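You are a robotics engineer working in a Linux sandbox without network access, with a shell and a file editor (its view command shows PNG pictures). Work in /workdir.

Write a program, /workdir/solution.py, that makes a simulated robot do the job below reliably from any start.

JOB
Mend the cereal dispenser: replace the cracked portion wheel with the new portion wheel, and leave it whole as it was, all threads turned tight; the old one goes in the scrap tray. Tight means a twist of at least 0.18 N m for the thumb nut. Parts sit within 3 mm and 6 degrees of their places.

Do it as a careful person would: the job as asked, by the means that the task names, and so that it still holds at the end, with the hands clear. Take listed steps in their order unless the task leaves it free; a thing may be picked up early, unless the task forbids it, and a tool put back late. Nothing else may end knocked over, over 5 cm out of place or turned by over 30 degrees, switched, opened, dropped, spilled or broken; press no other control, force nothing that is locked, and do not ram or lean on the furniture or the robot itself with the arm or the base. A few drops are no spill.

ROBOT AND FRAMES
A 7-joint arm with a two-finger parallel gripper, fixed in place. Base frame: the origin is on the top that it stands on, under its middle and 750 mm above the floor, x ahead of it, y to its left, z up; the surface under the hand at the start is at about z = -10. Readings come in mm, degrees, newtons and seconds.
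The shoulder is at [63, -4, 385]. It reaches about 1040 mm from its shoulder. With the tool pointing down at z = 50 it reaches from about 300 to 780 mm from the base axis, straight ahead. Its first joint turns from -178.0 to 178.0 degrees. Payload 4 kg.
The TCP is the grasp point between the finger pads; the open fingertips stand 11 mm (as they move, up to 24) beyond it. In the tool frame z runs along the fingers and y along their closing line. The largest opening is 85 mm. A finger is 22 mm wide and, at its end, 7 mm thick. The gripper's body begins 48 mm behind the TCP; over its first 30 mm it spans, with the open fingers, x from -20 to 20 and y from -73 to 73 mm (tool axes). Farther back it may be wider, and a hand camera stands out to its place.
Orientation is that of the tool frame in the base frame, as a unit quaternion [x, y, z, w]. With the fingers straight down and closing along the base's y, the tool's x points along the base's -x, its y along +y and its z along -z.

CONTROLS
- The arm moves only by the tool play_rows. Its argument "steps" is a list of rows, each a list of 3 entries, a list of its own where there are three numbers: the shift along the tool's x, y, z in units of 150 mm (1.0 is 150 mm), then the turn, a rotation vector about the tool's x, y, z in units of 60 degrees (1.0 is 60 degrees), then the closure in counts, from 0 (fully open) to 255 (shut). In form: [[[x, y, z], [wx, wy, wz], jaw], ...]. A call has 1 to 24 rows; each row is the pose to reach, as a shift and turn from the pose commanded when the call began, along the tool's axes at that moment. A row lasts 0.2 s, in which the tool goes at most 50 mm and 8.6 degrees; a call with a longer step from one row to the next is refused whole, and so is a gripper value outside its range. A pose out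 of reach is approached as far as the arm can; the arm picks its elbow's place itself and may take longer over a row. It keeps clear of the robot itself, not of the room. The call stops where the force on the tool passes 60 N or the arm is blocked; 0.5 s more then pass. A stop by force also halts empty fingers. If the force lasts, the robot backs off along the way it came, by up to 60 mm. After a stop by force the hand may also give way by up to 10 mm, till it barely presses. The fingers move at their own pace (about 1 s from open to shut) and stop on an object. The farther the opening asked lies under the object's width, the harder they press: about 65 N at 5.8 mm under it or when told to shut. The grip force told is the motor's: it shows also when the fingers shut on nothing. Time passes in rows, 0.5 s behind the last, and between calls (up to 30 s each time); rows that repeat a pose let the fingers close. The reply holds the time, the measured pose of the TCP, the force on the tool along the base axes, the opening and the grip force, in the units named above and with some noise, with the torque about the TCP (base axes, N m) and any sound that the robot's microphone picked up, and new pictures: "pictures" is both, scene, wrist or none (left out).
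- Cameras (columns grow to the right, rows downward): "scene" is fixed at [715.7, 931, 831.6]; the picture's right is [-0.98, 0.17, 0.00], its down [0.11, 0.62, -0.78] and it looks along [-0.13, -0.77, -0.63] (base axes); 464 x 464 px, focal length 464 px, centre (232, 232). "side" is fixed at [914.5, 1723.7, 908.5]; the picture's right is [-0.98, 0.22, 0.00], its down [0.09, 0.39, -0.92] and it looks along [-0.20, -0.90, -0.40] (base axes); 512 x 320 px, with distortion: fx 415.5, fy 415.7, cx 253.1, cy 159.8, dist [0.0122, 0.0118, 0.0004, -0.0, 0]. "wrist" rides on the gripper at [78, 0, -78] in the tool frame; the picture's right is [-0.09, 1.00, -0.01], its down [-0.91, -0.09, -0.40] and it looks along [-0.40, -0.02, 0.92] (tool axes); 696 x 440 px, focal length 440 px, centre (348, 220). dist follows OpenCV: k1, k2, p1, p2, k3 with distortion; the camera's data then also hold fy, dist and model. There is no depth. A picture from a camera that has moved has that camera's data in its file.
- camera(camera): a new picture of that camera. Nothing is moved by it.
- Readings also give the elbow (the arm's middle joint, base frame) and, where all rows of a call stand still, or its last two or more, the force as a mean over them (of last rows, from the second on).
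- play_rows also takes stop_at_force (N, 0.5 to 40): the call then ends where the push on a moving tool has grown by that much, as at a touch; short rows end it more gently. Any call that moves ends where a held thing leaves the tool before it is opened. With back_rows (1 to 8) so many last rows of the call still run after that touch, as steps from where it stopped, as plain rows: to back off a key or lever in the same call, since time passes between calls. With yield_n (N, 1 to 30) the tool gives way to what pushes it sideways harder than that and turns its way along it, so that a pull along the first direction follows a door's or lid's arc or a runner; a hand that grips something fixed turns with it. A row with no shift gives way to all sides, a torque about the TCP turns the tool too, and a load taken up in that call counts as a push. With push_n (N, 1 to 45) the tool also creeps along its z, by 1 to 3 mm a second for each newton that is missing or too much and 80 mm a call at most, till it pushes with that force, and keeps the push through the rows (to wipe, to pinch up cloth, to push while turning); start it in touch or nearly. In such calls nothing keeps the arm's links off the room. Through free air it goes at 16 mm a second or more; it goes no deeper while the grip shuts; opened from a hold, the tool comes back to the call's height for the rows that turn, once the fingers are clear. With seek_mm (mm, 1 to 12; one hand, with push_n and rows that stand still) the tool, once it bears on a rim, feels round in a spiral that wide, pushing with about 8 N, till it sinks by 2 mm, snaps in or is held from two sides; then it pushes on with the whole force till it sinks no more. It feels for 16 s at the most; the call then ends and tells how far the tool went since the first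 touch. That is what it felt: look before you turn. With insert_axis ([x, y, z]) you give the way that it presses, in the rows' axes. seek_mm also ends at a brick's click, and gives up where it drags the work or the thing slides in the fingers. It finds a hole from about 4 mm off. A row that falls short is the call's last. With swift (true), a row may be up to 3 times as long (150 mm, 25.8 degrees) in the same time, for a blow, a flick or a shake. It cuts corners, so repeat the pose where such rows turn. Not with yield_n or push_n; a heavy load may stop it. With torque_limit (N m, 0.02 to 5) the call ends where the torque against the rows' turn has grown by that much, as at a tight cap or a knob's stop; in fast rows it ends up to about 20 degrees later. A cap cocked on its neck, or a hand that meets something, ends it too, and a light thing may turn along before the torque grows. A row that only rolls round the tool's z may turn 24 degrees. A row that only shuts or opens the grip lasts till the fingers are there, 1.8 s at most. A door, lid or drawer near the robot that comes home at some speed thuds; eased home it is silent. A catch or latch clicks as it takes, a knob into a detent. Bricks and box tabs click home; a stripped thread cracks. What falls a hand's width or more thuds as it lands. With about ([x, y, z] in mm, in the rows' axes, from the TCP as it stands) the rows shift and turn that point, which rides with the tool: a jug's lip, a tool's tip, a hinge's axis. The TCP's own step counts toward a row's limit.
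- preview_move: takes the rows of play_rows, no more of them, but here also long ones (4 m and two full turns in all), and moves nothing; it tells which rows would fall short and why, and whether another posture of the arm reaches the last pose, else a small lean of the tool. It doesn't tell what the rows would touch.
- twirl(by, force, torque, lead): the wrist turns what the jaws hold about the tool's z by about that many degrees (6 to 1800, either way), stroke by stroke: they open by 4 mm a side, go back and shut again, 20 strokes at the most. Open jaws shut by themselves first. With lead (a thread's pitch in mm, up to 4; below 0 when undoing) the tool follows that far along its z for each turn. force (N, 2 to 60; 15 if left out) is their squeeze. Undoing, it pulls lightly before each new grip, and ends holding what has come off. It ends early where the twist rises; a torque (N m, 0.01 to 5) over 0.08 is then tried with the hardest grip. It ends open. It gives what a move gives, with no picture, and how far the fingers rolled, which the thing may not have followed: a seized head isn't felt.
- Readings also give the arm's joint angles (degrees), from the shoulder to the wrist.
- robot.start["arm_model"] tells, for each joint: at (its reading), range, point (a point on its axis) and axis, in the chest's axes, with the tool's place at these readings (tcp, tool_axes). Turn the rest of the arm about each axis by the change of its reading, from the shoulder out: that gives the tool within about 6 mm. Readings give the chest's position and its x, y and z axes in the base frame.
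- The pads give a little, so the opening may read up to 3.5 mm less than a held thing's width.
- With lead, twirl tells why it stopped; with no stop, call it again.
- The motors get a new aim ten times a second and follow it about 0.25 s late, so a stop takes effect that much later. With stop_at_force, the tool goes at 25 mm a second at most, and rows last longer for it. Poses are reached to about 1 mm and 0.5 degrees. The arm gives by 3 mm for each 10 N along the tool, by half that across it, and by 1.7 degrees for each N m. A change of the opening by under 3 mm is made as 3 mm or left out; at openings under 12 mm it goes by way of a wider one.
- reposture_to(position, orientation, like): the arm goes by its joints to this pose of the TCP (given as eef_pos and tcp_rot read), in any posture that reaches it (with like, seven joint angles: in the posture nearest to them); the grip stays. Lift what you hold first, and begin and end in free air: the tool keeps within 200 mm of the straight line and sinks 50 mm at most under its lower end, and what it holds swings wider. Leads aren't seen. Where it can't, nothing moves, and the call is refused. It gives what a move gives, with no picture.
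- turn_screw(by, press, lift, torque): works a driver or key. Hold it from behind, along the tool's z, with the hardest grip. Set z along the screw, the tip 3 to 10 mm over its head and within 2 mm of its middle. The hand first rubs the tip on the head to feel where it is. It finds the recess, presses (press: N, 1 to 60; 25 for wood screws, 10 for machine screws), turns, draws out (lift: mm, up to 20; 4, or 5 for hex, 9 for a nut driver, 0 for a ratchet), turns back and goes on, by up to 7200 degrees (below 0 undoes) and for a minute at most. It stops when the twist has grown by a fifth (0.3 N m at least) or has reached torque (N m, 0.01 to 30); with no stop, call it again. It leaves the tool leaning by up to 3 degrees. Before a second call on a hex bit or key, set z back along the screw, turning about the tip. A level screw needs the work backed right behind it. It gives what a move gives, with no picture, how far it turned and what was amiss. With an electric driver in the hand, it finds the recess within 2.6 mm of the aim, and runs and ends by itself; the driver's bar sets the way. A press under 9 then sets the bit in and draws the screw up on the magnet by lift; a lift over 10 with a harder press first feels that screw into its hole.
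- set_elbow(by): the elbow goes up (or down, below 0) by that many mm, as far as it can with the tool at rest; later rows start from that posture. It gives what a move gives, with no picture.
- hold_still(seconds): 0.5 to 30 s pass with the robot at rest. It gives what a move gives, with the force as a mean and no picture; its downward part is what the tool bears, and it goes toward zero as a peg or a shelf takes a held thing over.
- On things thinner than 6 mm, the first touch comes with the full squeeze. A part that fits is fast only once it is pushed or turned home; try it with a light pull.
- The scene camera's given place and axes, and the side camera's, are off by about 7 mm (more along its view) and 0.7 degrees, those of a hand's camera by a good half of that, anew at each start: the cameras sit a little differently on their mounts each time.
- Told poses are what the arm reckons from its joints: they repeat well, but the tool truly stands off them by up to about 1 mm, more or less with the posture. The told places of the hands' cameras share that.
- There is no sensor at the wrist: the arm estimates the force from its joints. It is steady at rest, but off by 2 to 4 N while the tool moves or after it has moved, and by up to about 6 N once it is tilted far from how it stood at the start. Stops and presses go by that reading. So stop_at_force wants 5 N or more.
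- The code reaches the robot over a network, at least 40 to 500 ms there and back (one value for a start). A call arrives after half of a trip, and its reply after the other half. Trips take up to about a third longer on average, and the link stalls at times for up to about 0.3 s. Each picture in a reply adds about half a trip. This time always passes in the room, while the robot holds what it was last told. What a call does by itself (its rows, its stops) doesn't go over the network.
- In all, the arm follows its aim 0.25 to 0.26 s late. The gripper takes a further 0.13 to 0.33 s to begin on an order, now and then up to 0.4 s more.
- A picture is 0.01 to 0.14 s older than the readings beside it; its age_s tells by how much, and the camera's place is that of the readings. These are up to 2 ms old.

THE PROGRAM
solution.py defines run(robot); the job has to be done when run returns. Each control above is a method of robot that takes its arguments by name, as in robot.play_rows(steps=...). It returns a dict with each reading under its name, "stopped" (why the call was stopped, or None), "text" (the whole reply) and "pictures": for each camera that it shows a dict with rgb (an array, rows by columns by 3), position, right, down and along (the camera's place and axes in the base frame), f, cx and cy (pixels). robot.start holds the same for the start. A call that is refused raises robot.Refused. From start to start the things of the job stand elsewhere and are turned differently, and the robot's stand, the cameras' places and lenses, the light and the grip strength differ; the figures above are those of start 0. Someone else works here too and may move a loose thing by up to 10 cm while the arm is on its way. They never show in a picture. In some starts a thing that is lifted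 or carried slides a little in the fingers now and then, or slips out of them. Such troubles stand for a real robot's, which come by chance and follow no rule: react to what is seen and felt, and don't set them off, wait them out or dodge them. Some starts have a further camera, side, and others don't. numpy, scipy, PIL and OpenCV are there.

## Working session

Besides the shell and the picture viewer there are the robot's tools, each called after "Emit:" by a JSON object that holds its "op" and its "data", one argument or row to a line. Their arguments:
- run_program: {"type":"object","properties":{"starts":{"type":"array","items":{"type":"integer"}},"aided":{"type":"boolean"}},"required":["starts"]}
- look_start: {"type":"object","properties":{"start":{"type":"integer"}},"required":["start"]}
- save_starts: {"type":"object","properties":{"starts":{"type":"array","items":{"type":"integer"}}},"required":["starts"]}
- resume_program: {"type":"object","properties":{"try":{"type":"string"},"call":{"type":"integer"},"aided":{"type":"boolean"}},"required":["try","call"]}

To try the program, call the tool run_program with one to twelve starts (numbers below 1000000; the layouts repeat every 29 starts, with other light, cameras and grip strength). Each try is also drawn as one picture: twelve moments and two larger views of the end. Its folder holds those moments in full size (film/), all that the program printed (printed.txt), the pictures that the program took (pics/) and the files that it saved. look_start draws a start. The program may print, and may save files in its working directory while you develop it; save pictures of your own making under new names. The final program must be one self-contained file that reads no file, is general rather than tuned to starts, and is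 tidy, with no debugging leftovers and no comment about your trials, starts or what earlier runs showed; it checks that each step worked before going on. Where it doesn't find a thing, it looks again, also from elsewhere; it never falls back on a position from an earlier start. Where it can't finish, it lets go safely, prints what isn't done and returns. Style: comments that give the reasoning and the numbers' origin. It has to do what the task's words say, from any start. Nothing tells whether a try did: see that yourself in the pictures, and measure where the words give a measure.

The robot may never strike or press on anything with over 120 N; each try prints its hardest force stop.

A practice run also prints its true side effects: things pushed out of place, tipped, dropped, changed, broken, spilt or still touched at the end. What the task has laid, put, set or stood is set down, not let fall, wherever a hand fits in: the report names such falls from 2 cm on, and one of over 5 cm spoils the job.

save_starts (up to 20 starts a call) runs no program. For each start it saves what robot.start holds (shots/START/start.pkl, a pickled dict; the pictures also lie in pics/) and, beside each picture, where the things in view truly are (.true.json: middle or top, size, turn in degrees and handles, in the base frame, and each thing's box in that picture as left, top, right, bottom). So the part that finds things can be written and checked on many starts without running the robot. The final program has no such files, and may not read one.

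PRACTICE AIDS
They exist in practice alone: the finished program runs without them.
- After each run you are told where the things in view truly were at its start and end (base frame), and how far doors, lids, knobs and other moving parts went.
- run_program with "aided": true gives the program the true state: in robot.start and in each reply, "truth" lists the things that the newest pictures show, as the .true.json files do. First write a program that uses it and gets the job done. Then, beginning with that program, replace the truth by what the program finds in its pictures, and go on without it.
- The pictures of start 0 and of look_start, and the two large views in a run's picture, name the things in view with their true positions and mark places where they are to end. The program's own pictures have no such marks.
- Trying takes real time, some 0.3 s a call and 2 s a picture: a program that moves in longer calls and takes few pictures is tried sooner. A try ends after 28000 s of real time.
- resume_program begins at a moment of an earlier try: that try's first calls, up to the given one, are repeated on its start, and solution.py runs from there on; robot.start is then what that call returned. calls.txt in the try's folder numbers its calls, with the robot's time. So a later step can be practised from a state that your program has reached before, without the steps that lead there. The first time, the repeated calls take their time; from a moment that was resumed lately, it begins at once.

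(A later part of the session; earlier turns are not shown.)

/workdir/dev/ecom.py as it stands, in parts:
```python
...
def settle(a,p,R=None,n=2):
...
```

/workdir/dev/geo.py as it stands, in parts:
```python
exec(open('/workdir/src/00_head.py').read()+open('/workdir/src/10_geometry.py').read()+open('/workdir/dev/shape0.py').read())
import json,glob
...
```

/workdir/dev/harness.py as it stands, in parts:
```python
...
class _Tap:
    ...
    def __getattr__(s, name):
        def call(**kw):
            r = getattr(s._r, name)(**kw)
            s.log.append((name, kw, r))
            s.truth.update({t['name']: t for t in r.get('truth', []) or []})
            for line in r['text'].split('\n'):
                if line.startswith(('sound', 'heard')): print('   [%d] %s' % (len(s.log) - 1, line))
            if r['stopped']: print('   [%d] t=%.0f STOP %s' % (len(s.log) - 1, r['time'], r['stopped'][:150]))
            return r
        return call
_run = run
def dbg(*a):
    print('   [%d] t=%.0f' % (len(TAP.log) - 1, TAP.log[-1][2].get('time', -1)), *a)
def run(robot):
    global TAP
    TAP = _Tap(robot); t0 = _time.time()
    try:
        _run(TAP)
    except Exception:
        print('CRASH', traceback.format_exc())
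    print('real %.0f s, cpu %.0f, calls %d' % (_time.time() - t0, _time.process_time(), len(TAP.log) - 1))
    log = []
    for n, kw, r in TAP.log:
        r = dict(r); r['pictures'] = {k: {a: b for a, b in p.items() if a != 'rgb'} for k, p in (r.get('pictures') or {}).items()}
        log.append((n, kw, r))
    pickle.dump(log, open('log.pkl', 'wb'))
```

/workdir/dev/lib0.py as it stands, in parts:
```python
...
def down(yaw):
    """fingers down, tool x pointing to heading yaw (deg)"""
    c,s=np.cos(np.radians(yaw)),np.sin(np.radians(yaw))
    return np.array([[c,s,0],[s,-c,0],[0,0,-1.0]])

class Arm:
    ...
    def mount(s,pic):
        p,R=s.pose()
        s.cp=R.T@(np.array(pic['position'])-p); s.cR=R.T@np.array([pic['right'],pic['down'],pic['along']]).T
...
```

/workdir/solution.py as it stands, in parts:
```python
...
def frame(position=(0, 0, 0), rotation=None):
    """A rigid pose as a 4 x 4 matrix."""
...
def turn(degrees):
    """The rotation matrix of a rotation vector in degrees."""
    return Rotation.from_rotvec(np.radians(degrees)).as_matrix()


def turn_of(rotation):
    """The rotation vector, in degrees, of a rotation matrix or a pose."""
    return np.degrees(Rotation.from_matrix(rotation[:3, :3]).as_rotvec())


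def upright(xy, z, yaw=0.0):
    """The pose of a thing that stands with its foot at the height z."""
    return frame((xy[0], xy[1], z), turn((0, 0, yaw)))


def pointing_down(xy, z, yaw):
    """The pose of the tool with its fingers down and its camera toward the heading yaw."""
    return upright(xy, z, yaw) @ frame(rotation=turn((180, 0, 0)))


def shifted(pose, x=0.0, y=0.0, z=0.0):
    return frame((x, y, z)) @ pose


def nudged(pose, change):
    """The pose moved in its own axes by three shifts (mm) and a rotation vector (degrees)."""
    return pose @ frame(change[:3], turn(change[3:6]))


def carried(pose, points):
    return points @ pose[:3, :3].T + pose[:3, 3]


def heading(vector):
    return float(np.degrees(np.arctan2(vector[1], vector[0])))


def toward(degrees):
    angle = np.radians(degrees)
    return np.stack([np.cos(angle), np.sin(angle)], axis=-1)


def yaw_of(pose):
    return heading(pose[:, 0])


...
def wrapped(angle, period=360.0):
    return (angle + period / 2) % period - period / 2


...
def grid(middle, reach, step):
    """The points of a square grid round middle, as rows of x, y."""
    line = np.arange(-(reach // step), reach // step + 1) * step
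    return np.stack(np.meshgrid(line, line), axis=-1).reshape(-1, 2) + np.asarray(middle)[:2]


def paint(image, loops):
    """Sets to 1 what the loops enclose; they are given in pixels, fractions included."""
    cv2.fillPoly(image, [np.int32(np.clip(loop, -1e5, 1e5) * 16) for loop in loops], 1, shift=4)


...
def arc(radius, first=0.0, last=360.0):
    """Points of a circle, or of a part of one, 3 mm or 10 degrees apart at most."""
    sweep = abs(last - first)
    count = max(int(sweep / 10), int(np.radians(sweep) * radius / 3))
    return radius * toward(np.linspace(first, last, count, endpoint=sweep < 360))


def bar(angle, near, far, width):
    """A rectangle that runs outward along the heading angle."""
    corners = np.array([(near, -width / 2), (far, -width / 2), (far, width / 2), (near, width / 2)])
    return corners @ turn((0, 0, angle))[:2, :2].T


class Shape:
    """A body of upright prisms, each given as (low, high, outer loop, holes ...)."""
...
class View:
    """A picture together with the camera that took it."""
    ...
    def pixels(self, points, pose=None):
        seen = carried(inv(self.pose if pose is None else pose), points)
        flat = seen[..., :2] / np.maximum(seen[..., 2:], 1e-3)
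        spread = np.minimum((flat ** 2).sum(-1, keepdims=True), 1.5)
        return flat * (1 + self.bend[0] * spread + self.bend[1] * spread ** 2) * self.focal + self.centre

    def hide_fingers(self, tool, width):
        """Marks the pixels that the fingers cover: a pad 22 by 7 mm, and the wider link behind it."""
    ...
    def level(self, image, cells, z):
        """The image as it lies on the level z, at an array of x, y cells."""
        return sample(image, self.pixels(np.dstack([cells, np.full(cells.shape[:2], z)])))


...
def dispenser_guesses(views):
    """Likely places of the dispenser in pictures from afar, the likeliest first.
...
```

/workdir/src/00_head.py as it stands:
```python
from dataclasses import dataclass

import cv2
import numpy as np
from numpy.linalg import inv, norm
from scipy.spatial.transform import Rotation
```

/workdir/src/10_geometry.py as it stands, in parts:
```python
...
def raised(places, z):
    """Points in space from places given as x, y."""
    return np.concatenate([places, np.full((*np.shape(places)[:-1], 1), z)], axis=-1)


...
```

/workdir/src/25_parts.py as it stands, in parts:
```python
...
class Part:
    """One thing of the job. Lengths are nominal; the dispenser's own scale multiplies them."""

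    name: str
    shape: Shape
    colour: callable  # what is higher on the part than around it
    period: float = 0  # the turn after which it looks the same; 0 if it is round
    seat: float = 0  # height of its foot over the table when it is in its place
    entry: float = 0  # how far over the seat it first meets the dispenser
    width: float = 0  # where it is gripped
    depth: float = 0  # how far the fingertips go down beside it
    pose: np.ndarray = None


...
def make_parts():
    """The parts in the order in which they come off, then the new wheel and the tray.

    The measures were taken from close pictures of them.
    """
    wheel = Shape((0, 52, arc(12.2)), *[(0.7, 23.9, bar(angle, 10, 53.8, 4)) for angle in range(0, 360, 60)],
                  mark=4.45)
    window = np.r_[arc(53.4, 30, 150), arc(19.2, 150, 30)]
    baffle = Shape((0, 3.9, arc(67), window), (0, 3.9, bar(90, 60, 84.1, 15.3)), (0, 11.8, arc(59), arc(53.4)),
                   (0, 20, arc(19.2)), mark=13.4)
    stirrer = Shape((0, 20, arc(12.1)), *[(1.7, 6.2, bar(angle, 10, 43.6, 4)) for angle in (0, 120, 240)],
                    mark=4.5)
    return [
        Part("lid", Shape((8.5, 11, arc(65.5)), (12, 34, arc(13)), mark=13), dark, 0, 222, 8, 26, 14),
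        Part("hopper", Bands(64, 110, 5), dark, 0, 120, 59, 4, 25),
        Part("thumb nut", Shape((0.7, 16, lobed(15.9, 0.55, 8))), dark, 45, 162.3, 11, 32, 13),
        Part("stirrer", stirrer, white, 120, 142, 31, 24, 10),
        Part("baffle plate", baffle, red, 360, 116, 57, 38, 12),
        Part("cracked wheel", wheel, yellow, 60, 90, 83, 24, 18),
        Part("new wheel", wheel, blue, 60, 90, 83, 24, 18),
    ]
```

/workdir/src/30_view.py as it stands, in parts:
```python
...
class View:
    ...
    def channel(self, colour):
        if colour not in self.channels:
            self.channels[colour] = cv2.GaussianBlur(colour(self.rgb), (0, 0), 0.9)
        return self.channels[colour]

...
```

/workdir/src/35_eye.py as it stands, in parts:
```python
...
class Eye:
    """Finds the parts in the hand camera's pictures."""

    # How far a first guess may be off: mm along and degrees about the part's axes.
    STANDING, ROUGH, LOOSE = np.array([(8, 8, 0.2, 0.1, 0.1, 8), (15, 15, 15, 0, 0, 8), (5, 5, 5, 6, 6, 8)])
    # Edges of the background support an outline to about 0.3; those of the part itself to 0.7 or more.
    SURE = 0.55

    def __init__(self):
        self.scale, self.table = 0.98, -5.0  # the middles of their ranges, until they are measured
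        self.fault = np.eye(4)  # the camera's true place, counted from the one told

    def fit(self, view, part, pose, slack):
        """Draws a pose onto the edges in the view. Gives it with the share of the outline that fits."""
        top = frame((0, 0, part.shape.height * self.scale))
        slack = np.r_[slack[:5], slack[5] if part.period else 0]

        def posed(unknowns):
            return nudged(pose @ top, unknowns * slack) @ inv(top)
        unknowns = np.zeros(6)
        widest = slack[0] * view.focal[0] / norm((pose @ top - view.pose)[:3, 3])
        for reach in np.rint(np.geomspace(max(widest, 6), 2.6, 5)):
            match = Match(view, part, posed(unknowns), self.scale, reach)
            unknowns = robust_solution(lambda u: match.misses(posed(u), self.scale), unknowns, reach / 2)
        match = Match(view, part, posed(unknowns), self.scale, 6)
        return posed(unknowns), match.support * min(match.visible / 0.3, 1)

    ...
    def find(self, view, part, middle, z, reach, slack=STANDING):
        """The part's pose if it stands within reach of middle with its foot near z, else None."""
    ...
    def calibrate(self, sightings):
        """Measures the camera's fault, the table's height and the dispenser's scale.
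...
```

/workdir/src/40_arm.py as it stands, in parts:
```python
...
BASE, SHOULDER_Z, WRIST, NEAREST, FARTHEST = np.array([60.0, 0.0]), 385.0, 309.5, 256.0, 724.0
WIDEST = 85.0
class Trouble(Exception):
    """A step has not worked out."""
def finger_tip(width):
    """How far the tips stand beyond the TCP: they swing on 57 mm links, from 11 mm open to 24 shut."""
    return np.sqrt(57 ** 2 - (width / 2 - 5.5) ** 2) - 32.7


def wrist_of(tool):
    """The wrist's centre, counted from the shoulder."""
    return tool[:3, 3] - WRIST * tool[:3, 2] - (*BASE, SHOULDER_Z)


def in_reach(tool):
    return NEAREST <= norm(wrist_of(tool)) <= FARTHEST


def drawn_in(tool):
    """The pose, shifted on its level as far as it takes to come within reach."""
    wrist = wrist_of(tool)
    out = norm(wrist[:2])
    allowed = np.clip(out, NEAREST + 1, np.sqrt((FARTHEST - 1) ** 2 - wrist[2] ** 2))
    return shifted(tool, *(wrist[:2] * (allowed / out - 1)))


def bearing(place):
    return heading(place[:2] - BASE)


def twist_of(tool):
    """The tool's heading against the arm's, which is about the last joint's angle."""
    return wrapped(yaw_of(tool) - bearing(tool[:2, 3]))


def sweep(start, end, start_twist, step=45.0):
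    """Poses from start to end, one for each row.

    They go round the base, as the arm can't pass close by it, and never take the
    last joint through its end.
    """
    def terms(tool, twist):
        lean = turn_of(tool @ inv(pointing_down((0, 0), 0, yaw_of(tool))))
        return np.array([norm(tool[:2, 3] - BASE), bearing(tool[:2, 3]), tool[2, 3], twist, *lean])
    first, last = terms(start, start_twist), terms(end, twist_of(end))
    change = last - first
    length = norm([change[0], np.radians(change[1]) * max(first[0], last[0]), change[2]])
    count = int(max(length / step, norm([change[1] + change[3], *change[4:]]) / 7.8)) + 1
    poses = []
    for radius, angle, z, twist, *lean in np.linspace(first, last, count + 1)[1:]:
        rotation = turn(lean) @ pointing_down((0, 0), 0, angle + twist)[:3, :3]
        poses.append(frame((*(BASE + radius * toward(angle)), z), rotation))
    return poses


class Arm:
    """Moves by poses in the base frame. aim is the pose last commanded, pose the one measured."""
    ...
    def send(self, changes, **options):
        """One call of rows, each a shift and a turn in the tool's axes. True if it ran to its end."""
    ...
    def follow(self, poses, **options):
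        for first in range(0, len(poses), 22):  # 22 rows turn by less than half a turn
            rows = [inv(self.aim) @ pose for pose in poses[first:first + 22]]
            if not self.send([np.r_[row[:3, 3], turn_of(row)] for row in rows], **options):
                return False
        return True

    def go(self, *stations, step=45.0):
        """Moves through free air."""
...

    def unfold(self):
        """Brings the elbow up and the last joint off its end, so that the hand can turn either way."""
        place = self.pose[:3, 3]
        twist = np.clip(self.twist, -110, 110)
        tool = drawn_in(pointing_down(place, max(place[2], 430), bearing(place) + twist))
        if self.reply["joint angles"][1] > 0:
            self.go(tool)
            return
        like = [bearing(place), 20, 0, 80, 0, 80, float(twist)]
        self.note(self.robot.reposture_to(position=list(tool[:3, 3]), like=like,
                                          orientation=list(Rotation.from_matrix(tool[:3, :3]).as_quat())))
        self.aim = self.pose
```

```bash
cd /workdir && python3 - <<'E'
import re
p='src/25_parts.py'; s=open(p).read()
s=s.replace('Shape((8.5, 11, arc(65.5))','Shape((9.5, 11.7, arc(65.6))')
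s=s.replace('''    pose: np.ndarray = None
''','''    wall: float = 0  # how far from its axis it is gripped
    pose: np.ndarray = None  # where it was last seen or left
    home: np.ndarray = None  # where it belongs
''')
s=s.replace('then the new wheel and the tray.','then the new wheel and the fixed cup that holds it.')
s=s.replace('dark, 0, 120, 59, 4, 25),','dark, 0, 120, 9, 4, 25, 62),')
s=s.replace('''    return [
        Part("lid"''','''    cup = Shape((0, 26, arc(64), arc(57.8)), *[(0, 44, bar(90, 71, 85, 6) + (side, 0)) for side in (-13, 13)])
    return [
        Part("lid"''')
s=s.replace('''blue, 60, 90, 83, 24, 18),
''','''blue, 60, 90, 83, 24, 18),
        Part("cup", cup, white, 360, 90),
''')
s=s.replace('red, 360, 116, 57, 38, 12)','red, 360, 116, 26, 38, 12)')
open(p,'w').write(s)

p='src/35_eye.py'; s=open(p).read()
s=s.replace('''    def fit(self, view, part, pose, slack):
        """Draws a pose onto the edges in the view. Gives it with the share of the outline that fits."""
        top = frame((0, 0, part.shape.height * self.scale))
''','''    def fit(self, view, part, pose, slack, pivot=None):
        """Draws a pose onto the edges in the view. Gives it with the share of the outline that fits.

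        The slack is counted in the axes of pivot, by default those of the part's top.
        """
        if pivot is None:
            pivot = pose @ frame((0, 0, part.shape.height * self.scale))
''')
s=s.replace('nudged(pose @ top, unknowns * slack) @ inv(top)','nudged(pivot, unknowns * slack) @ inv(pivot) @ pose')
s=s.replace('norm((pose @ top - view.pose)[:3, 3])','norm((pivot - view.pose)[:3, 3])')
s=s.replace('''    # Edges of the background''','''    # Between the pads a part can slide and swivel, but hardly move along their closing line.
    HELD = np.array((4, 0.3, 4, 0.5, 6, 6))
    # Edges of the background''')
open(p,'w').write(s)

p='src/40_arm.py'; s=open(p).read()
s=s.replace('''def bearing(place):''','''def ducked(tool):
    """The pose, lowered if it is too far out to be reached at its height."""
    wrist = wrist_of(tool)
    return shifted(tool, z=min(np.sqrt(max(FARTHEST ** 2 - wrist[:2] @ wrist[:2], 0)) - wrist[2], 0))


def bearing(place):''')
s=s.replace('poses.append(frame((*(BASE + radius * toward(angle)), z), rotation))','poses.append(ducked(frame((*(BASE + radius * toward(angle)), z), rotation)))')
s=s.replace('''    def unfold(self):''','''    def settle(self, tool):
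        """Goes to a pose in free air and takes out the millimetre or so by which the arm misses it."""
        self.go(tool, step=25)
        for _ in range(2):
            miss = inv(self.pose) @ tool
            if norm(miss[:2, 3]) < 0.3 and norm(turn_of(miss)) < 0.3:
                break
            self.go(self.aim @ miss)

    def feel(self, z, force=7.0):
        """Moves the tool straight up or down to the height z. False if it meets something before.

        The force is the least that stands clear of the 2 to 4 N by which the arm's estimate wanders.
        """
        way = z - self.aim[2, 3]
        heights = np.linspace(0, way, int(abs(way) / 4) + 2)[1:]
        return self.follow([shifted(self.aim, z=dz) for dz in heights], stop_at_force=force)

    def roll(self, degrees, lead, rate, **options):
        """Turns about the tool's z by rate degrees a row and advances by lead mm a turn."""
        shares = np.linspace(0, 1, int(np.ceil(abs(degrees) / rate)) + 1)[1:, None]
        return self.send(shares * (0, 0, lead * degrees / 360, 0, 0, degrees), **options)

    def grip(self, opening):
        self.opening = opening
        self.send([np.zeros(6)])

    def release(self, opening):
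        """Eases the squeeze off before opening, as a light part jumps when it is let go at once."""
        for stage in (self.width - 0.5, self.width + 3, opening):
            self.grip(stage)

    def unfold(self):''')
open(p,'w').write(s)
E
cat > src/50_table.py <<'E'


# ---------------------------------------------------------------- the table

class Table:
    """A map of the table: where its top has been seen bare, and how high the rest can be at most."""

    CELL = 5.0
    TALLEST = 265.0  # the leaflet's height, which is assumed wherever nothing better is known

    def __init__(self, z, axis, views):
        self.z, self.axis = z, axis
        self.cells = grid(BASE, 950, self.CELL)
        self.heights = np.full(self.cells.shape[:2], self.TALLEST)
        beside = np.abs(self.distance(axis) - 180) < 50
        colours = np.vstack([view.level(view.rgb, self.cells, z)[beside & self.in_sight(view)] for view in views])
        self.hue = np.median(self.hue_of(colours), axis=0)
        for view in views:
            self.add(view)

    @staticmethod
    def hue_of(rgb):
        return np.diff(np.log(rgb + 8), axis=-1)

    def distance(self, place):
        return norm(self.cells - place[:2], axis=-1)

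    def at(self, layer, places):
        cell = np.rint((places[..., :2] - self.cells[0, 0]) / self.CELL)
        column, row = np.moveaxis(np.clip(cell, 0, len(layer) - 1).astype(int), -1, 0)
        return layer[row, column]

    def in_sight(self, view):
        """The cells that the view shows, unless the dispenser could be in the way."""
        cover = np.zeros(view.open.shape, np.uint8)
        body = np.vstack([raised(self.axis + arc(radius), self.z + z) for radius, z in ((105, 0), (105, 92), (68, 240))])
        if (carried(inv(view.pose), body)[:, 2] > 0).all():
            paint(cover, [cv2.convexHull(np.float32(view.pixels(body)))[:, 0]])
        return (view.level(view.open * (1 - cover), self.cells, self.z) > 0.99) & (self.distance(view.pose[:, 3]) < 650)

    def bare_in(self, view):
        """The cells that look like the bare top: smooth, of its hue, and as bright as most of it."""
        rgb = cv2.GaussianBlur(view.rgb, (0, 0), 1.6)
        rough = cv2.morphologyEx(np.log(rgb + 8), cv2.MORPH_GRADIENT, np.ones((7, 7))).mean(-1)
        plain = (rough < 0.07) & (norm(self.hue_of(rgb) - self.hue, axis=-1) < 0.08)
        plain = (view.level(np.float32(plain), self.cells, self.z) > 0.99) & self.in_sight(view)
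        plain = cv2.morphologyEx(np.uint8(plain), cv2.MORPH_OPEN, np.ones((3, 3)))
        count, patches, stats, _ = cv2.connectedComponentsWithStats(plain, connectivity=4)
        light = np.log(view.level(rgb.mean(-1), self.cells, self.z) + 8)
        large = [i for i in range(1, count) if stats[i, cv2.CC_STAT_AREA] > 250]
        return np.isin(patches, [i for i in large
                                 if abs(np.median(light[patches == i]) - np.median(light[plain > 0])) < 0.25])

    def add(self, view):
        """Lowers the heights under every line of sight that ends on the bare top."""
        bare, eye = self.bare_in(view), view.pose[:3, 3]
        for height in np.arange(0, min(self.TALLEST, eye[2] - self.z - 30), 20):
            ends = eye[:2] + (self.cells - eye[:2]) / (1 - height / (eye[2] - self.z))
            self.heights[self.at(bare, ends) & (self.heights > height)] = height

    def room(self, height):
        """How far each cell is from anything over that height, and from the table's edge."""
        low = self.heights <= height
        # Other tables stand close by; only the top that the dispenser stands on counts.
        _, patches = cv2.connectedComponents(np.uint8(low | (self.distance(self.axis) < 150)), connectivity=4)
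        low &= patches == self.at(patches, self.axis)
        return self.CELL * cv2.distanceTransform(np.uint8(low), cv2.DIST_L2, 5)

    def tray_in(self, view):
        """The middle of the scrap tray, a red square of 135 to 155 mm with a rim 30 mm high, or None."""
        cells = grid(view.pose[:2, 3], 600, 2.5)
        ruddy = np.float32(view.channel(red) / (10 - view.channel(dark)) > 0.4)
        covered = np.minimum(*(view.level(ruddy, cells, self.z + z) for z in (0, 28))) > 0.5
        unseen = np.minimum(*(view.level(view.open, cells, self.z + z) for z in (0, 28))) < 0.99
        unseen = cv2.dilate(np.uint8(unseen), np.ones((5, 5)))
        for loop in cv2.findContours(np.uint8(covered), cv2.RETR_EXTERNAL, cv2.CHAIN_APPROX_NONE)[0]:
            middle, sides, _ = cv2.minAreaRect(loop)
            whole = unseen[loop[:, 0, 1], loop[:, 0, 0]].mean() < 0.1
            if whole and 120 < 2.5 * min(sides) and 2.5 * max(sides) < 175 and cv2.contourArea(loop) > 0.87 * np.prod(sides):
                return cells[0, 0] + 2.5 * np.array(middle)
        return None
E
cat > src/60_hand.py <<'E'


# ---------------------------------------------------------------- handling parts

def underside():
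    """Points on the hand's underside in the tool's axes, with 12 mm to spare all round."""
    blocks = (((-23, 23), (-48, 48), 24),  # fingertips, opened for the widest part
              ((-32, 32), (-70, 70), -10),  # their links
              ((-57, 57), (-85, 85), -48),  # the body
              ((57, 117), (-60, 60), -58))  # the camera
    return np.array([(x, y, z) for xs, ys, z in blocks for x in np.linspace(*xs, 6) for y in np.linspace(*ys, 9)])


class Hand:
    """Looks for parts, takes them, carries them, and sets them on the table or on their seats."""

    UNDERSIDE = underside()
    SPINDLE, POSTS, CORNERS = 173.0, 137.0, 112.0  # the bare dispenser's heights, and its base's half diagonal
    GAP = 22.0  # how much wider than a part the fingers open
    TWIST = 135.0  # the last joint ends at 178 degrees; the elbow's swing can take up the rest

    def __init__(self, robot, parts):
        self.robot, self.parts = robot, parts
        self.arm, self.eye = Arm(robot), Eye()
        self.mount = inv(self.arm.pose) @ View(robot.start["pictures"]["wrist"]).told
        self.table = None
        self.held = self.hold = None  # the part in the fingers, and its pose in the tool's axes

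    # ---- looking

    def look(self):
        view = View(self.robot.camera(camera="wrist")["pictures"]["wrist"])
        view.pose = view.told @ self.eye.fault
        view.hide_fingers(self.arm.pose, self.arm.width)
        return view

    def look_at(self, place, z, distance, twist=None, lean=0.0):
        """A view with that point in its middle, or as near to it as the arm's reach allows."""
        angle = bearing(place)
        twist = np.clip(self.arm.twist, -110, 110) if twist is None else twist
        rotation = turn((*(lean * toward(angle)), 0)) @ pointing_down((0, 0), 0, angle + twist)[:3, :3]
        sight = rotation @ (self.mount[:3, 3] + distance * self.mount[:3, 2])
        self.travel(drawn_in(frame(raised(place[:2], z) - sight, rotation)))
        return self.look()

    def search(self, near):
        """Views of the table: of a place from two sides, then of all within reach, the nearest first."""
        side = 1 if self.arm.twist > 0 else -1
        places = [BASE + out * toward(angle) for out, step in ((330, 40), (600, 24)) for angle in range(-120, 121, step)]
        places.sort(key=lambda place: norm(place - near[:2]))
        for place, twist in [(near[:2], 90 * side)] + [(place, -90 * side) for place in (near[:2], *places)]:
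            view = self.look_at(place, self.eye.table, 440, twist)
            self.table.add(view)
            yield view, place

    def seated(self, part):
        return part is not self.held and part.pose is not None and part.pose[2, 3] > self.eye.table + 60

    def spot(self, part, view, middle, reach):
        """Notes the part's pose if the view shows it standing on the table or sitting on its seat."""
        pose = self.eye.find(view, part, middle[:2], self.eye.table, reach)
        if pose is None and norm(middle[:2] - self.table.axis) < reach:
            pose = self.eye.find(view, part, self.table.axis, self.eye.level(part.seat), 10)
        if pose is not None:
            self.note(part, pose)
        return pose is not None

    @staticmethod
    def note(part, pose):
        """Of the turns at which the part looks the same, this keeps the one that it had."""
        if part.pose is not None:
            change = wrapped(yaw_of(pose) - yaw_of(part.pose))
            real = wrapped(change, part.period) if part.period else 0
            pose = pose @ upright((0, 0), 0, real - change)
        part.pose = pose

    def locate(self, part, near):
        if not any(self.spot(part, view, place, 260) for view, place in self.search(near)):
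            raise Trouble(f"the {part.name} is nowhere to be seen")

    # ---- keeping clear

    def standing(self, apart_from):
        """The middle, radius and top of the dispenser's fixed pieces and of the parts."""
        scale = self.eye.scale
        things = [(self.table.axis, scale * self.CORNERS, self.eye.level(self.POSTS)),
                  (self.table.axis, 20, self.eye.level(self.SPINDLE))]
        return things + [(part.pose[:2, 3], scale * part.shape.radius, part.pose[2, 3] + scale * part.shape.height)
                         for part in self.parts if part.pose is not None and part is not apart_from]

    def overlap(self, points, apart_from):
        """How deep each of the points lies in whatever may stand at its place."""
        tops = self.eye.table + self.table.at(self.table.heights, points)
        tops[norm(points[:, :2] - self.table.axis, axis=1) < self.CORNERS + 25] = self.eye.table
        for middle, radius, top in self.standing(apart_from):
            tops[(norm(points[:, :2] - middle, axis=1) < radius) & (tops < top)] = top
        return tops - points[:, 2]

    def awkwardness(self, tool, part):
        """A cost for working on a part with the tool there: reach counts most, then room for the hand."""
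        reached = in_reach(tool) and in_reach(shifted(tool, z=70))
        twist = abs(twist_of(tool))
        crowding = np.maximum(self.overlap(carried(tool, self.UNDERSIDE), part), 0).mean()
        return 1e4 * (not reached) + 1e3 * (twist > self.TWIST) + 20 * crowding + 0.05 * twist

    def travel(self, tool):
        """Goes to a pose: straight up, across just over all that stands on the way, and straight down."""
        start, points = self.arm.aim, self.UNDERSIDE
        if self.table is None:
            self.arm.go(tool)
            return
        if self.held:
            radius = self.eye.scale * self.held.shape.radius + 12
            foot = np.vstack([arc(share * radius) for share in (0.2, 0.6, 1)])
            points = np.vstack([points, carried(self.hold, raised(foot, 0))])
        way = [start] + sweep(start, tool, self.arm.twist, 15)
        clear = max(pose[2, 3] + self.overlap(carried(pose, points), self.held).max() for pose in way) + 15
        first, last = (shifted(pose, z=max(clear - pose[2, 3], 0)) for pose in (start, tool))
        self.arm.go(first, first, last, last, tool)  # a repeated pose keeps the arm from cutting the corner

    def free_place(self, part):
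        """A place on the bare table for the part, close to the dispenser, with room for the hand."""
        table, radius = self.table, self.eye.scale * part.shape.radius
        room, headroom = table.room(0), table.room(80)
        for middle, extent, top in self.standing(part):
            room = np.minimum(room, table.distance(middle) - extent)
            if top > self.eye.table + 80:
                headroom = np.minimum(headroom, table.distance(middle) - extent)
        wants = (max(radius + 35, 75) - room, 125 - headroom, np.abs(table.distance(BASE) - 480) - 140)
        cost = table.distance(table.axis) + sum(weight * np.maximum(want, 0) for weight, want in zip((12, 5, 5), wants))
        cost[(room < radius + 10) | (wants[2] > 70)] = np.inf
        if np.isinf(cost.min()):
            raise Trouble(f"there is no room on the table for the {part.name}")
        return table.cells.reshape(-1, 2)[cost.argmin()]

    # ---- taking

    def grasps(self, part):
        """The poses, in the part's axes, from which the tool can grip it, each with a cost of its own.

        Leaning about the closing line brings parts at the edge of the workspace within reach.
        """
        scale = self.eye.scale
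        for yaw in np.arange(0, 360, 15):
            # A keyed part's tab, along its y, has to be in the camera's sight.
            blind = part.period == 360 and abs(wrapped(yaw - 90)) > 65
            for aside in {-scale * part.wall, scale * part.wall}:
                for lean in (0, -10, 10, -20, 20):
                    tips = scale * part.shape.height - part.depth + 11 * np.sin(np.radians(abs(lean)))
                    grasp = nudged(pointing_down((0, 0), tips, yaw), (0, aside, 0, 0, lean, 0))
                    yield grasp @ frame((0, 0, -finger_tip(scale * part.width))), 30 * blind + 10 * abs(lean)

    def best_grasp(self, part):
        places = [part.pose] if part.home is None else [part.pose, part.home]
        return min(self.grasps(part), key=lambda choice: choice[1] + sum(
            self.awkwardness(place @ choice[0], part) for place in places))[0]

    def approach(self, part):
        """Hovers over the part, following it if it has been moved. Gives the tool's pose for gripping it."""
        for _ in range(5):
            grasp, expected = self.best_grasp(part), part.pose
            self.arm.opening = self.eye.scale * part.width + self.GAP
            self.travel(shifted(expected @ grasp, z=part.depth + 40))
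            if self.seated(part):
                return expected @ grasp
            if not self.spot(part, self.look(), expected[:2, 3], 110):
                self.locate(part, expected[:2, 3])
            elif norm((part.pose - expected)[:3, 3]) < 8 and abs(turn_of(inv(expected) @ part.pose)[2]) < 10:
                return part.pose @ grasp
        raise Trouble(f"the {part.name} does not stay where it is seen")

    def close_on(self, part, tool):
        """Lowers the open fingers round the part and shuts them."""
        self.arm.settle(shifted(tool, z=part.depth + 4))
        if not (self.arm.feel(tool[2, 3]) or self.arm.feel(tool[2, 3])) and self.arm.pose[2, 3] > tool[2, 3] + 3:
            raise Trouble(f"the fingers met something on their way to the {part.name}")
        self.arm.grip(0)
        self.held, self.hold = part, inv(self.arm.pose) @ part.pose
        self.hold[1, 3] = (inv(tool) @ part.pose)[1, 3]  # the pads centre it along their closing line
        self.check_grip()

    def gripping(self):
        """The opening reads up to 3.5 mm under a part's width, and under 2 mm with nothing in it."""
        return self.held is not None and self.arm.width > 2 and abs(self.arm.width - self.eye.scale * self.held.width) < 4

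    def check_grip(self):
        if not self.gripping():
            raise Trouble(f"the {self.held.name} is not between the fingers")

    def take(self, part):
        seated = self.seated(part)
        self.close_on(part, self.approach(part))
        self.lift(part.entry + 6 if seated else 8)

    def lift(self, by):
        z = self.arm.aim[2, 3] + by
        if not (self.arm.feel(z, 25) or self.gripping() and self.arm.feel(z, 25)):
            self.check_grip()
            raise Trouble(f"the {self.held.name} does not come free")
        self.check_grip()

    def measure_hold(self):
        """Sees how the part sits in the fingers now, as it may have slid."""
        view, tool = self.look(), self.arm.pose
        pads = tool @ frame((0, 0, finger_tip(self.arm.width) - self.held.depth / 2))
        pose, support = self.eye.fit(view, self.held, tool @ self.hold, Eye.HELD, pads)
        trace("hold", self.held, tool @ self.hold, pose, support)
        if support > Eye.SURE:
            self.hold = inv(tool) @ pose

    # ---- setting down

    def foot(self):
        return (self.arm.pose @ self.hold)[2, 3]

    def lower(self, z):
        """Lowers the part till it bears on something, at most to 4 mm under z. Gives its height over z."""
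        for _ in range(4):
            before = self.foot()
            free = self.arm.feel(self.arm.pose[2, 3] + z - 4 - before)
            self.check_grip()
            # A stop in mid-air may be the estimate's noise; a real one comes again at the same height.
            if free or self.foot() < z + 2.5 or before - self.foot() < 1.5:
                break
        return self.foot() - z

    def let_go(self, pose):
        part, self.held = self.held, None
        part.pose = pose
        self.arm.release(self.eye.scale * part.width + self.GAP)
        self.arm.go(shifted(self.arm.aim, z=part.depth + 40), step=20)

    def set_down(self, place, floor=0.0):
        """Stands the part at a place on the table, or on a floor that is so much higher."""
        part, z = self.held, self.eye.table + floor
        tool = min((upright(place, z, yaw) @ inv(self.hold) for yaw in range(0, 360, 10)),
                   key=lambda tool: self.awkwardness(tool, part))
        self.travel(shifted(tool, z=60))  # over a wheel's height, in case one has been moved here
        self.check_grip()
        if self.lower(z) > 12:
            self.table.heights[self.table.distance(place) < part.shape.radius] = 60
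            raise Trouble(f"something is in the way of the {part.name}")
        pose = self.arm.pose @ self.hold
        trace("down", part, pose, z)
        self.let_go(upright(pose[:2, 3], z, yaw_of(pose)))

    def park(self):
        self.set_down(self.free_place(self.held))

    def offer(self, goal, rest):
        """Lowers the part over the goal till it stops at most rest mm above it; one try for each value taken.

        Where it catches on a rim, it is lifted, measured again and tried a little to one side.
        """
        part = self.held
        entry = self.eye.scale * part.entry
        self.travel(shifted(goal, z=entry + 20) @ inv(self.hold))
        asides = [(0, 0), (0, 0), *(1.1 * toward(np.arange(6) * 60)), *(2.2 * toward(np.arange(6) * 60 + 30))]
        for count, aside in enumerate(asides):
            self.check_grip()
            if count % 4 < 2:
                self.measure_hold()
            swivel = (0, 0, 2, -2)[count % 4] * (part.period == 360)
            self.arm.settle(shifted(goal @ upright((0, 0), entry + 4, swivel), *aside) @ inv(self.hold))
            left = self.lower(goal[2, 3])
            trace("offer", part, count, left, self.arm.pose @ self.hold)
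            if left < rest:
                yield
            self.lift(goal[2, 3] + entry + 20 - self.foot())
        raise Trouble(f"the {part.name} does not go onto its seat")

    def seat(self):
        """Puts the part on its seat and sees that it sits there after the fingers have left."""
        part = self.held
        next(self.offer(part.home, 3.0))
        self.let_go(part.home)
        pose, support = self.eye.fit(self.look(), part, part.home, Eye.LOOSE)
        trace("seated", part, part.home, pose, support)

    def recover(self):
        """Gets the hand free and empty after a mishap. What it still holds is set on the table."""
        self.arm.aim = self.arm.pose
        if self.gripping():
            self.park()
            return
        if self.held:
            pose = self.arm.pose @ self.hold
            self.held.pose, self.held = upright(pose[:2, 3], self.eye.table, yaw_of(pose)), None
        self.arm.grip(min(self.arm.width + 10, WIDEST))
        self.arm.go(shifted(self.arm.aim, z=60), step=20)
E
cat > src/70_job.py <<'E'


# ---------------------------------------------------------------- the thumb nut

class Thread:
    """Runs the thumb nut off and on with strokes of the wrist."""

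    PITCH = 1.25  # M8, as measured from the nut's rise
    STROKE = 270.0  # six of its eight lobes, so that the pads meet flats each time
    STROKES = 14  # it takes about eight
    # The nut needs 0.18 N m. The torque estimate is good to about 0.25 N m, hence the margin.
    TIGHT = 0.55

    def __init__(self, hand, nut):
        self.hand, self.arm, self.nut = hand, hand.arm, nut

    def tool(self, z, twist):
        axis = self.hand.table.axis
        return pointing_down(axis, z, bearing(axis) + twist)

    def regrip(self, z, twist, squeeze):
        """Opens, swings the hand to about that twist by whole lobes, and squeezes by so many mm."""
        arm, width = self.arm, self.hand.eye.scale * self.nut.width
        swing = self.nut.period * round((arm.twist - twist) / self.nut.period)
        end = self.tool(z, arm.twist - swing)
        arm.grip(width + 10)
        if swing:
            arm.roll(swing, 0, 23)
        arm.go(end)
        arm.grip(width - squeeze)
        self.hand.check_grip()

    def holds(self):
        """Whether the nut is on its thread: a light pull tells."""
        start = self.arm.pose[2, 3]
        self.arm.feel(start + 6, 8)
        self.hand.check_grip()
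        trace("pull", self.arm.pose[2, 3] - start, self.arm.reply["force"])
        return self.arm.pose[2, 3] < start + 4

    def undo(self):
        """Unscrews the nut and lifts it off."""
        hand, arm, nut = self.hand, self.arm, self.nut
        z = (nut.pose @ next(hand.grasps(nut))[0])[2, 3]
        flats = yaw_of(nut.pose) + nut.period / 2 - bearing(hand.table.axis)
        first = wrapped(flats + self.STROKE / 2, nut.period) - self.STROKE / 2
        arm.opening = hand.eye.scale * nut.width + hand.GAP
        hand.travel(self.tool(z + 50, first))
        hand.close_on(nut, self.tool(z, first))
        for stroke in range(1, self.STROKES):
            arm.roll(-self.STROKE, self.PITCH, 23)
            if not self.holds():
                arm.grip(0)
                hand.hold[2, 3] = hand.hold[2, 3]
                hand.lift(10)
                return
            self.regrip(z + min(stroke * self.PITCH * self.STROKE / 360, 8.5), first, 3)
        raise Trouble("the thumb nut does not come off")

    def do_up(self):
        """Starts the held nut on its thread, runs it down and tightens it."""
        hand, arm, nut = self.hand, self.arm, self.nut
        goal = upright(hand.table.axis, nut.home[2, 3], yaw_of(self.tool(0, self.STROKE / 2) @ hand.hold))
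        for _ in hand.offer(goal, 12):
            z = arm.pose[2, 3]
            arm.go(shifted(arm.pose, z=-1))
            arm.roll(self.STROKE, self.PITCH, 23)
            if self.holds():
                break
        turned = self.STROKE
        for _ in range(self.STROKES):
            self.regrip(z - min(self.PITCH * turned / 360, 8), self.STROKE / 2, 3)
            before = arm.twist
            free = arm.roll(self.STROKE, self.PITCH, 23, torque_limit=0.5)
            turned += before - arm.twist
            trace("stroke", free, turned, arm.reply["torque"], arm.reply["force"], arm.width)
            if not free and self.tighten(z - min(self.PITCH * turned / 360, 8)):
                hand.let_go(nut.home)
                pose, support = hand.eye.fit(hand.look(), nut, nut.home, Eye.LOOSE)
                trace("seated", nut, nut.home, pose, support)
                return
        raise Trouble("the thumb nut does not get tight")

    def tighten(self, z):
        """Turns on in small steps with the hardest grip. True once the nut resists enough."""
        self.regrip(z, 0, WIDEST)
        slack = self.arm.reply["torque"][2]
        for _ in range(16):
            self.arm.roll(1.2, self.PITCH, 0.6)
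            twist = self.arm.reply["torque"][2] - slack
            trace("tighten", twist, self.arm.twist, twist_of(self.arm.pose), self.arm.width)
            if twist > self.TIGHT:
                return True
        return False


# ---------------------------------------------------------------- the job

class Repair:
    def __init__(self, robot):
        self.robot = robot
        *parts, self.cup = make_parts()
        self.lid, self.hopper, self.nut, self.stirrer, self.baffle, self.old, self.new = parts
        self.hand = Hand(robot, parts)
        self.arm, self.eye = self.hand.arm, self.hand.eye
        self.thread = Thread(self.hand, self.nut)
        self.sightings = []

    def walk_round(self, part, place, z, far):
        """Views of a seated part from three sides and from above. Notes where it is found in them."""
        side, views = 1 if self.arm.twist > 0 else -1, []
        for twist, lean, distance in ((90, 20, far), (0, 0, far - 30), (-90, 20, far), (-30, -20, far)):
            views.append(self.hand.look_at(place, z + part.shape.level, distance, side * twist, side * lean))
            pose = self.eye.find(views[-1], part, place, z, 60, Eye.ROUGH)
            trace("walk", part, pose, self.eye.last)
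            if pose is not None:
                self.sightings.append((part, views[-1], pose))
        return views

    def find_dispenser(self):
        """Finds the lid, first where the room's cameras suggest. Gives the views taken of it."""
        afar = [View(picture) for name, picture in self.robot.start["pictures"].items() if name != "wrist"]
        all_round = [BASE + out * toward(angle) for out in (430, 620) for angle in range(-100, 101, 25)]
        z = self.eye.level(self.lid.seat)
        for guess in dispenser_guesses(afar) + all_round:
            view = self.hand.look_at(guess, z, 310, 110 if self.arm.twist > 0 else -110)
            pose = self.eye.find(view, self.lid, guess, z, 160, Eye.ROUGH)
            trace("guess", guess, pose, self.eye.last)
            if pose is None:
                continue
            self.sightings = [(self.lid, view, pose)]
            views = [view] + self.walk_round(self.lid, pose[:2, 3], z, 220)
            if len(self.sightings) >= 4 and self.eye.calibrate(self.sightings) > Eye.SURE:
                return views
        raise Trouble("the dispenser is nowhere to be seen")

    def centre_on(self, axis):
        """Takes a newly measured axis and new heights for the seats and for the parts on them."""
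        self.hand.table.axis = axis
        for part in self.hand.parts:
            seated = part is not self.new and (part.pose is None or self.hand.seated(part))
            known = part.pose if seated else part.home
            part.home = upright(axis, self.eye.level(part.seat), 0 if known is None else yaw_of(known))
            if seated:
                part.pose = part.home
        trace("centre", axis, self.eye.scale, self.eye.table, self.eye.fault)

    def survey(self):
        """Measures the dispenser, maps the table, and sees that the new wheel and the tray are there."""
        hand = self.hand
        self.arm.unfold()
        views = self.find_dispenser()
        axis, side = self.lid.pose[:2, 3], 1 if self.arm.twist > 0 else -1
        views.append(hand.look_at(axis, self.lid.pose[2, 3], 310, 110 * side))
        for way in (side, -side):
            angle = bearing(axis) - 20 * way
            self.arm.go(drawn_in(pointing_down(BASE + 470 * toward(angle), 450, angle + 70 * way)))
            views.append(hand.look())
        for view in views:
            view.pose = view.told @ self.eye.fault
        hand.table = Table(self.eye.table, axis, views)
        self.centre_on(axis)
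        if not any(hand.spot(self.new, view, axis, 450) for view in views[::-1]):
            hand.locate(self.new, axis)
        self.tray = self.find_tray(axis, views[::-1])
        trace("survey", self.new.pose, self.tray, hand.table.heights)

    def find_tray(self, near, views=()):
        for view in chain(views, (view for view, _ in self.hand.search(near))):
            middle = self.hand.table.tray_in(view)
            if middle is not None:
                return middle
        raise Trouble("the scrap tray is nowhere to be seen")

    def measure(self, part, *others):
        """Measures the axis anew on a part that has come to light, and how the others are turned."""
        views = self.walk_round(part, self.hand.table.axis, self.eye.level(part.seat), 230)
        if sum(seen is part for seen, _, _ in self.sightings) < 2 or self.eye.calibrate(self.sightings) < Eye.SURE:
            raise Trouble(f"the {part.name} can't be made out")
        self.centre_on(part.pose[:2, 3])
        for view in views:
            self.hand.table.add(view)
        for other in others:
            poses = (self.eye.find(view, other, self.hand.table.axis, other.home[2, 3], 10) for view in views)
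            yaws = np.array([yaw_of(pose) for pose in poses if pose is not None])
            trace("yaws", other, yaws)
            if len(yaws):
                yaw = heading(toward(yaws * 360 / other.period).sum(0)) * other.period / 360
                other.pose = other.home = upright(self.hand.table.axis, other.home[2, 3], yaw)

    def bring(self, part, deliver):
        """Takes a part and delivers it, beginning again after a mishap."""
        for _ in range(5):
            try:
                if part is self.nut and self.hand.seated(part):
                    self.thread.undo()
                else:
                    self.hand.take(part)
                deliver()
                return
            except Trouble as trouble:
                print(f"{trouble}; beginning again with the {part.name}")
                trace("trouble", str(trouble))
                self.hand.recover()
        raise Trouble(f"the {part.name} could not be moved")

    def work(self):
        hand = self.hand
        self.survey()
        self.bring(self.lid, hand.park)
        self.bring(self.hopper, hand.park)
        self.measure(self.baffle, self.nut, self.stirrer)
        for part in (self.nut, self.stirrer, self.baffle):
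            self.bring(part, hand.park)
        self.tray = self.find_tray(self.tray)
        self.measure(self.cup, self.old)
        self.bring(self.old, lambda: hand.set_down(self.tray, 5))
        self.new.home = self.old.home
        for part in (self.new, self.baffle, self.stirrer):
            self.bring(part, hand.seat)
        self.bring(self.nut, self.thread.do_up)
        for part in (self.hopper, self.lid):
            self.bring(part, hand.seat)


def run(robot):
    Repair(robot).work()
E
python3 - <<'E'
p='/workdir/src/00_head.py'; s=open(p).read()
s=s.replace("from dataclasses import dataclass\n","from dataclasses import dataclass\nfrom itertools import chain\n"); open(p,'w').write(s)
p='/workdir/src/35_eye.py'; s=open(p).read()
s=s.replace('''    def fit(self, view''','''    def level(self, height):
        """The z of a nominal height over the table."""
        return self.table + self.scale * height

    def fit(self, view''',1); open(p,'w').write(s)
p='/workdir/dev/harness.py'; s=open(p).read()
s=s.replace('''            for line in r['text'].split('\\n'):
                if line.startswith(('sound', 'heard')): print('   [%d] %s' % (len(s.log) - 1, line))
            if r['stopped']: print(''','''            for line in r['text'].split('\\n'):
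                if line.startswith(('sound', 'heard')) or 'out of reach' in line: print('   [%d] %s' % (len(s.log) - 1, line[:200]))
            if r['stopped'] and 'grew' not in r['stopped'] and 'stop_at_force' not in kw: print(''')
s=s.replace('''def dbg(*a):''','''TRACE = []
def trace(*a):
    TRACE.append((len(TAP.log) - 1,) + tuple(x.name if isinstance(x, Part) else np.array(x) if isinstance(x, np.ndarray) else x for x in a))
def dbg(*a):''')
s=s.replace("print('real %.0f s, cpu %.0f, calls %d' % (_time.time() - t0, _time.process_time(), len(TAP.log) - 1))","print('real %.0f s, cpu %.0f, calls %d' % (_time.time() - t0, _time.process_time(), len(TAP.log) - 1)); pickle.dump(TRACE, open('trace.pkl', 'wb'))")
s=s.replace("print('CRASH', traceback.format_exc())","print('CRASH', traceback.format_exc()[-900:])")
open(p,'w').write(s)
E
cat > build.sh <<'E'
#!/bin/bash
# dev build: sources + harness
cat /workdir/src/*.py /workdir/dev/harness.py > /workdir/solution.py && python3 -m py_compile /workdir/solution.py && echo built
E
chmod +x build.sh; ./build.sh
```

```text
built
```

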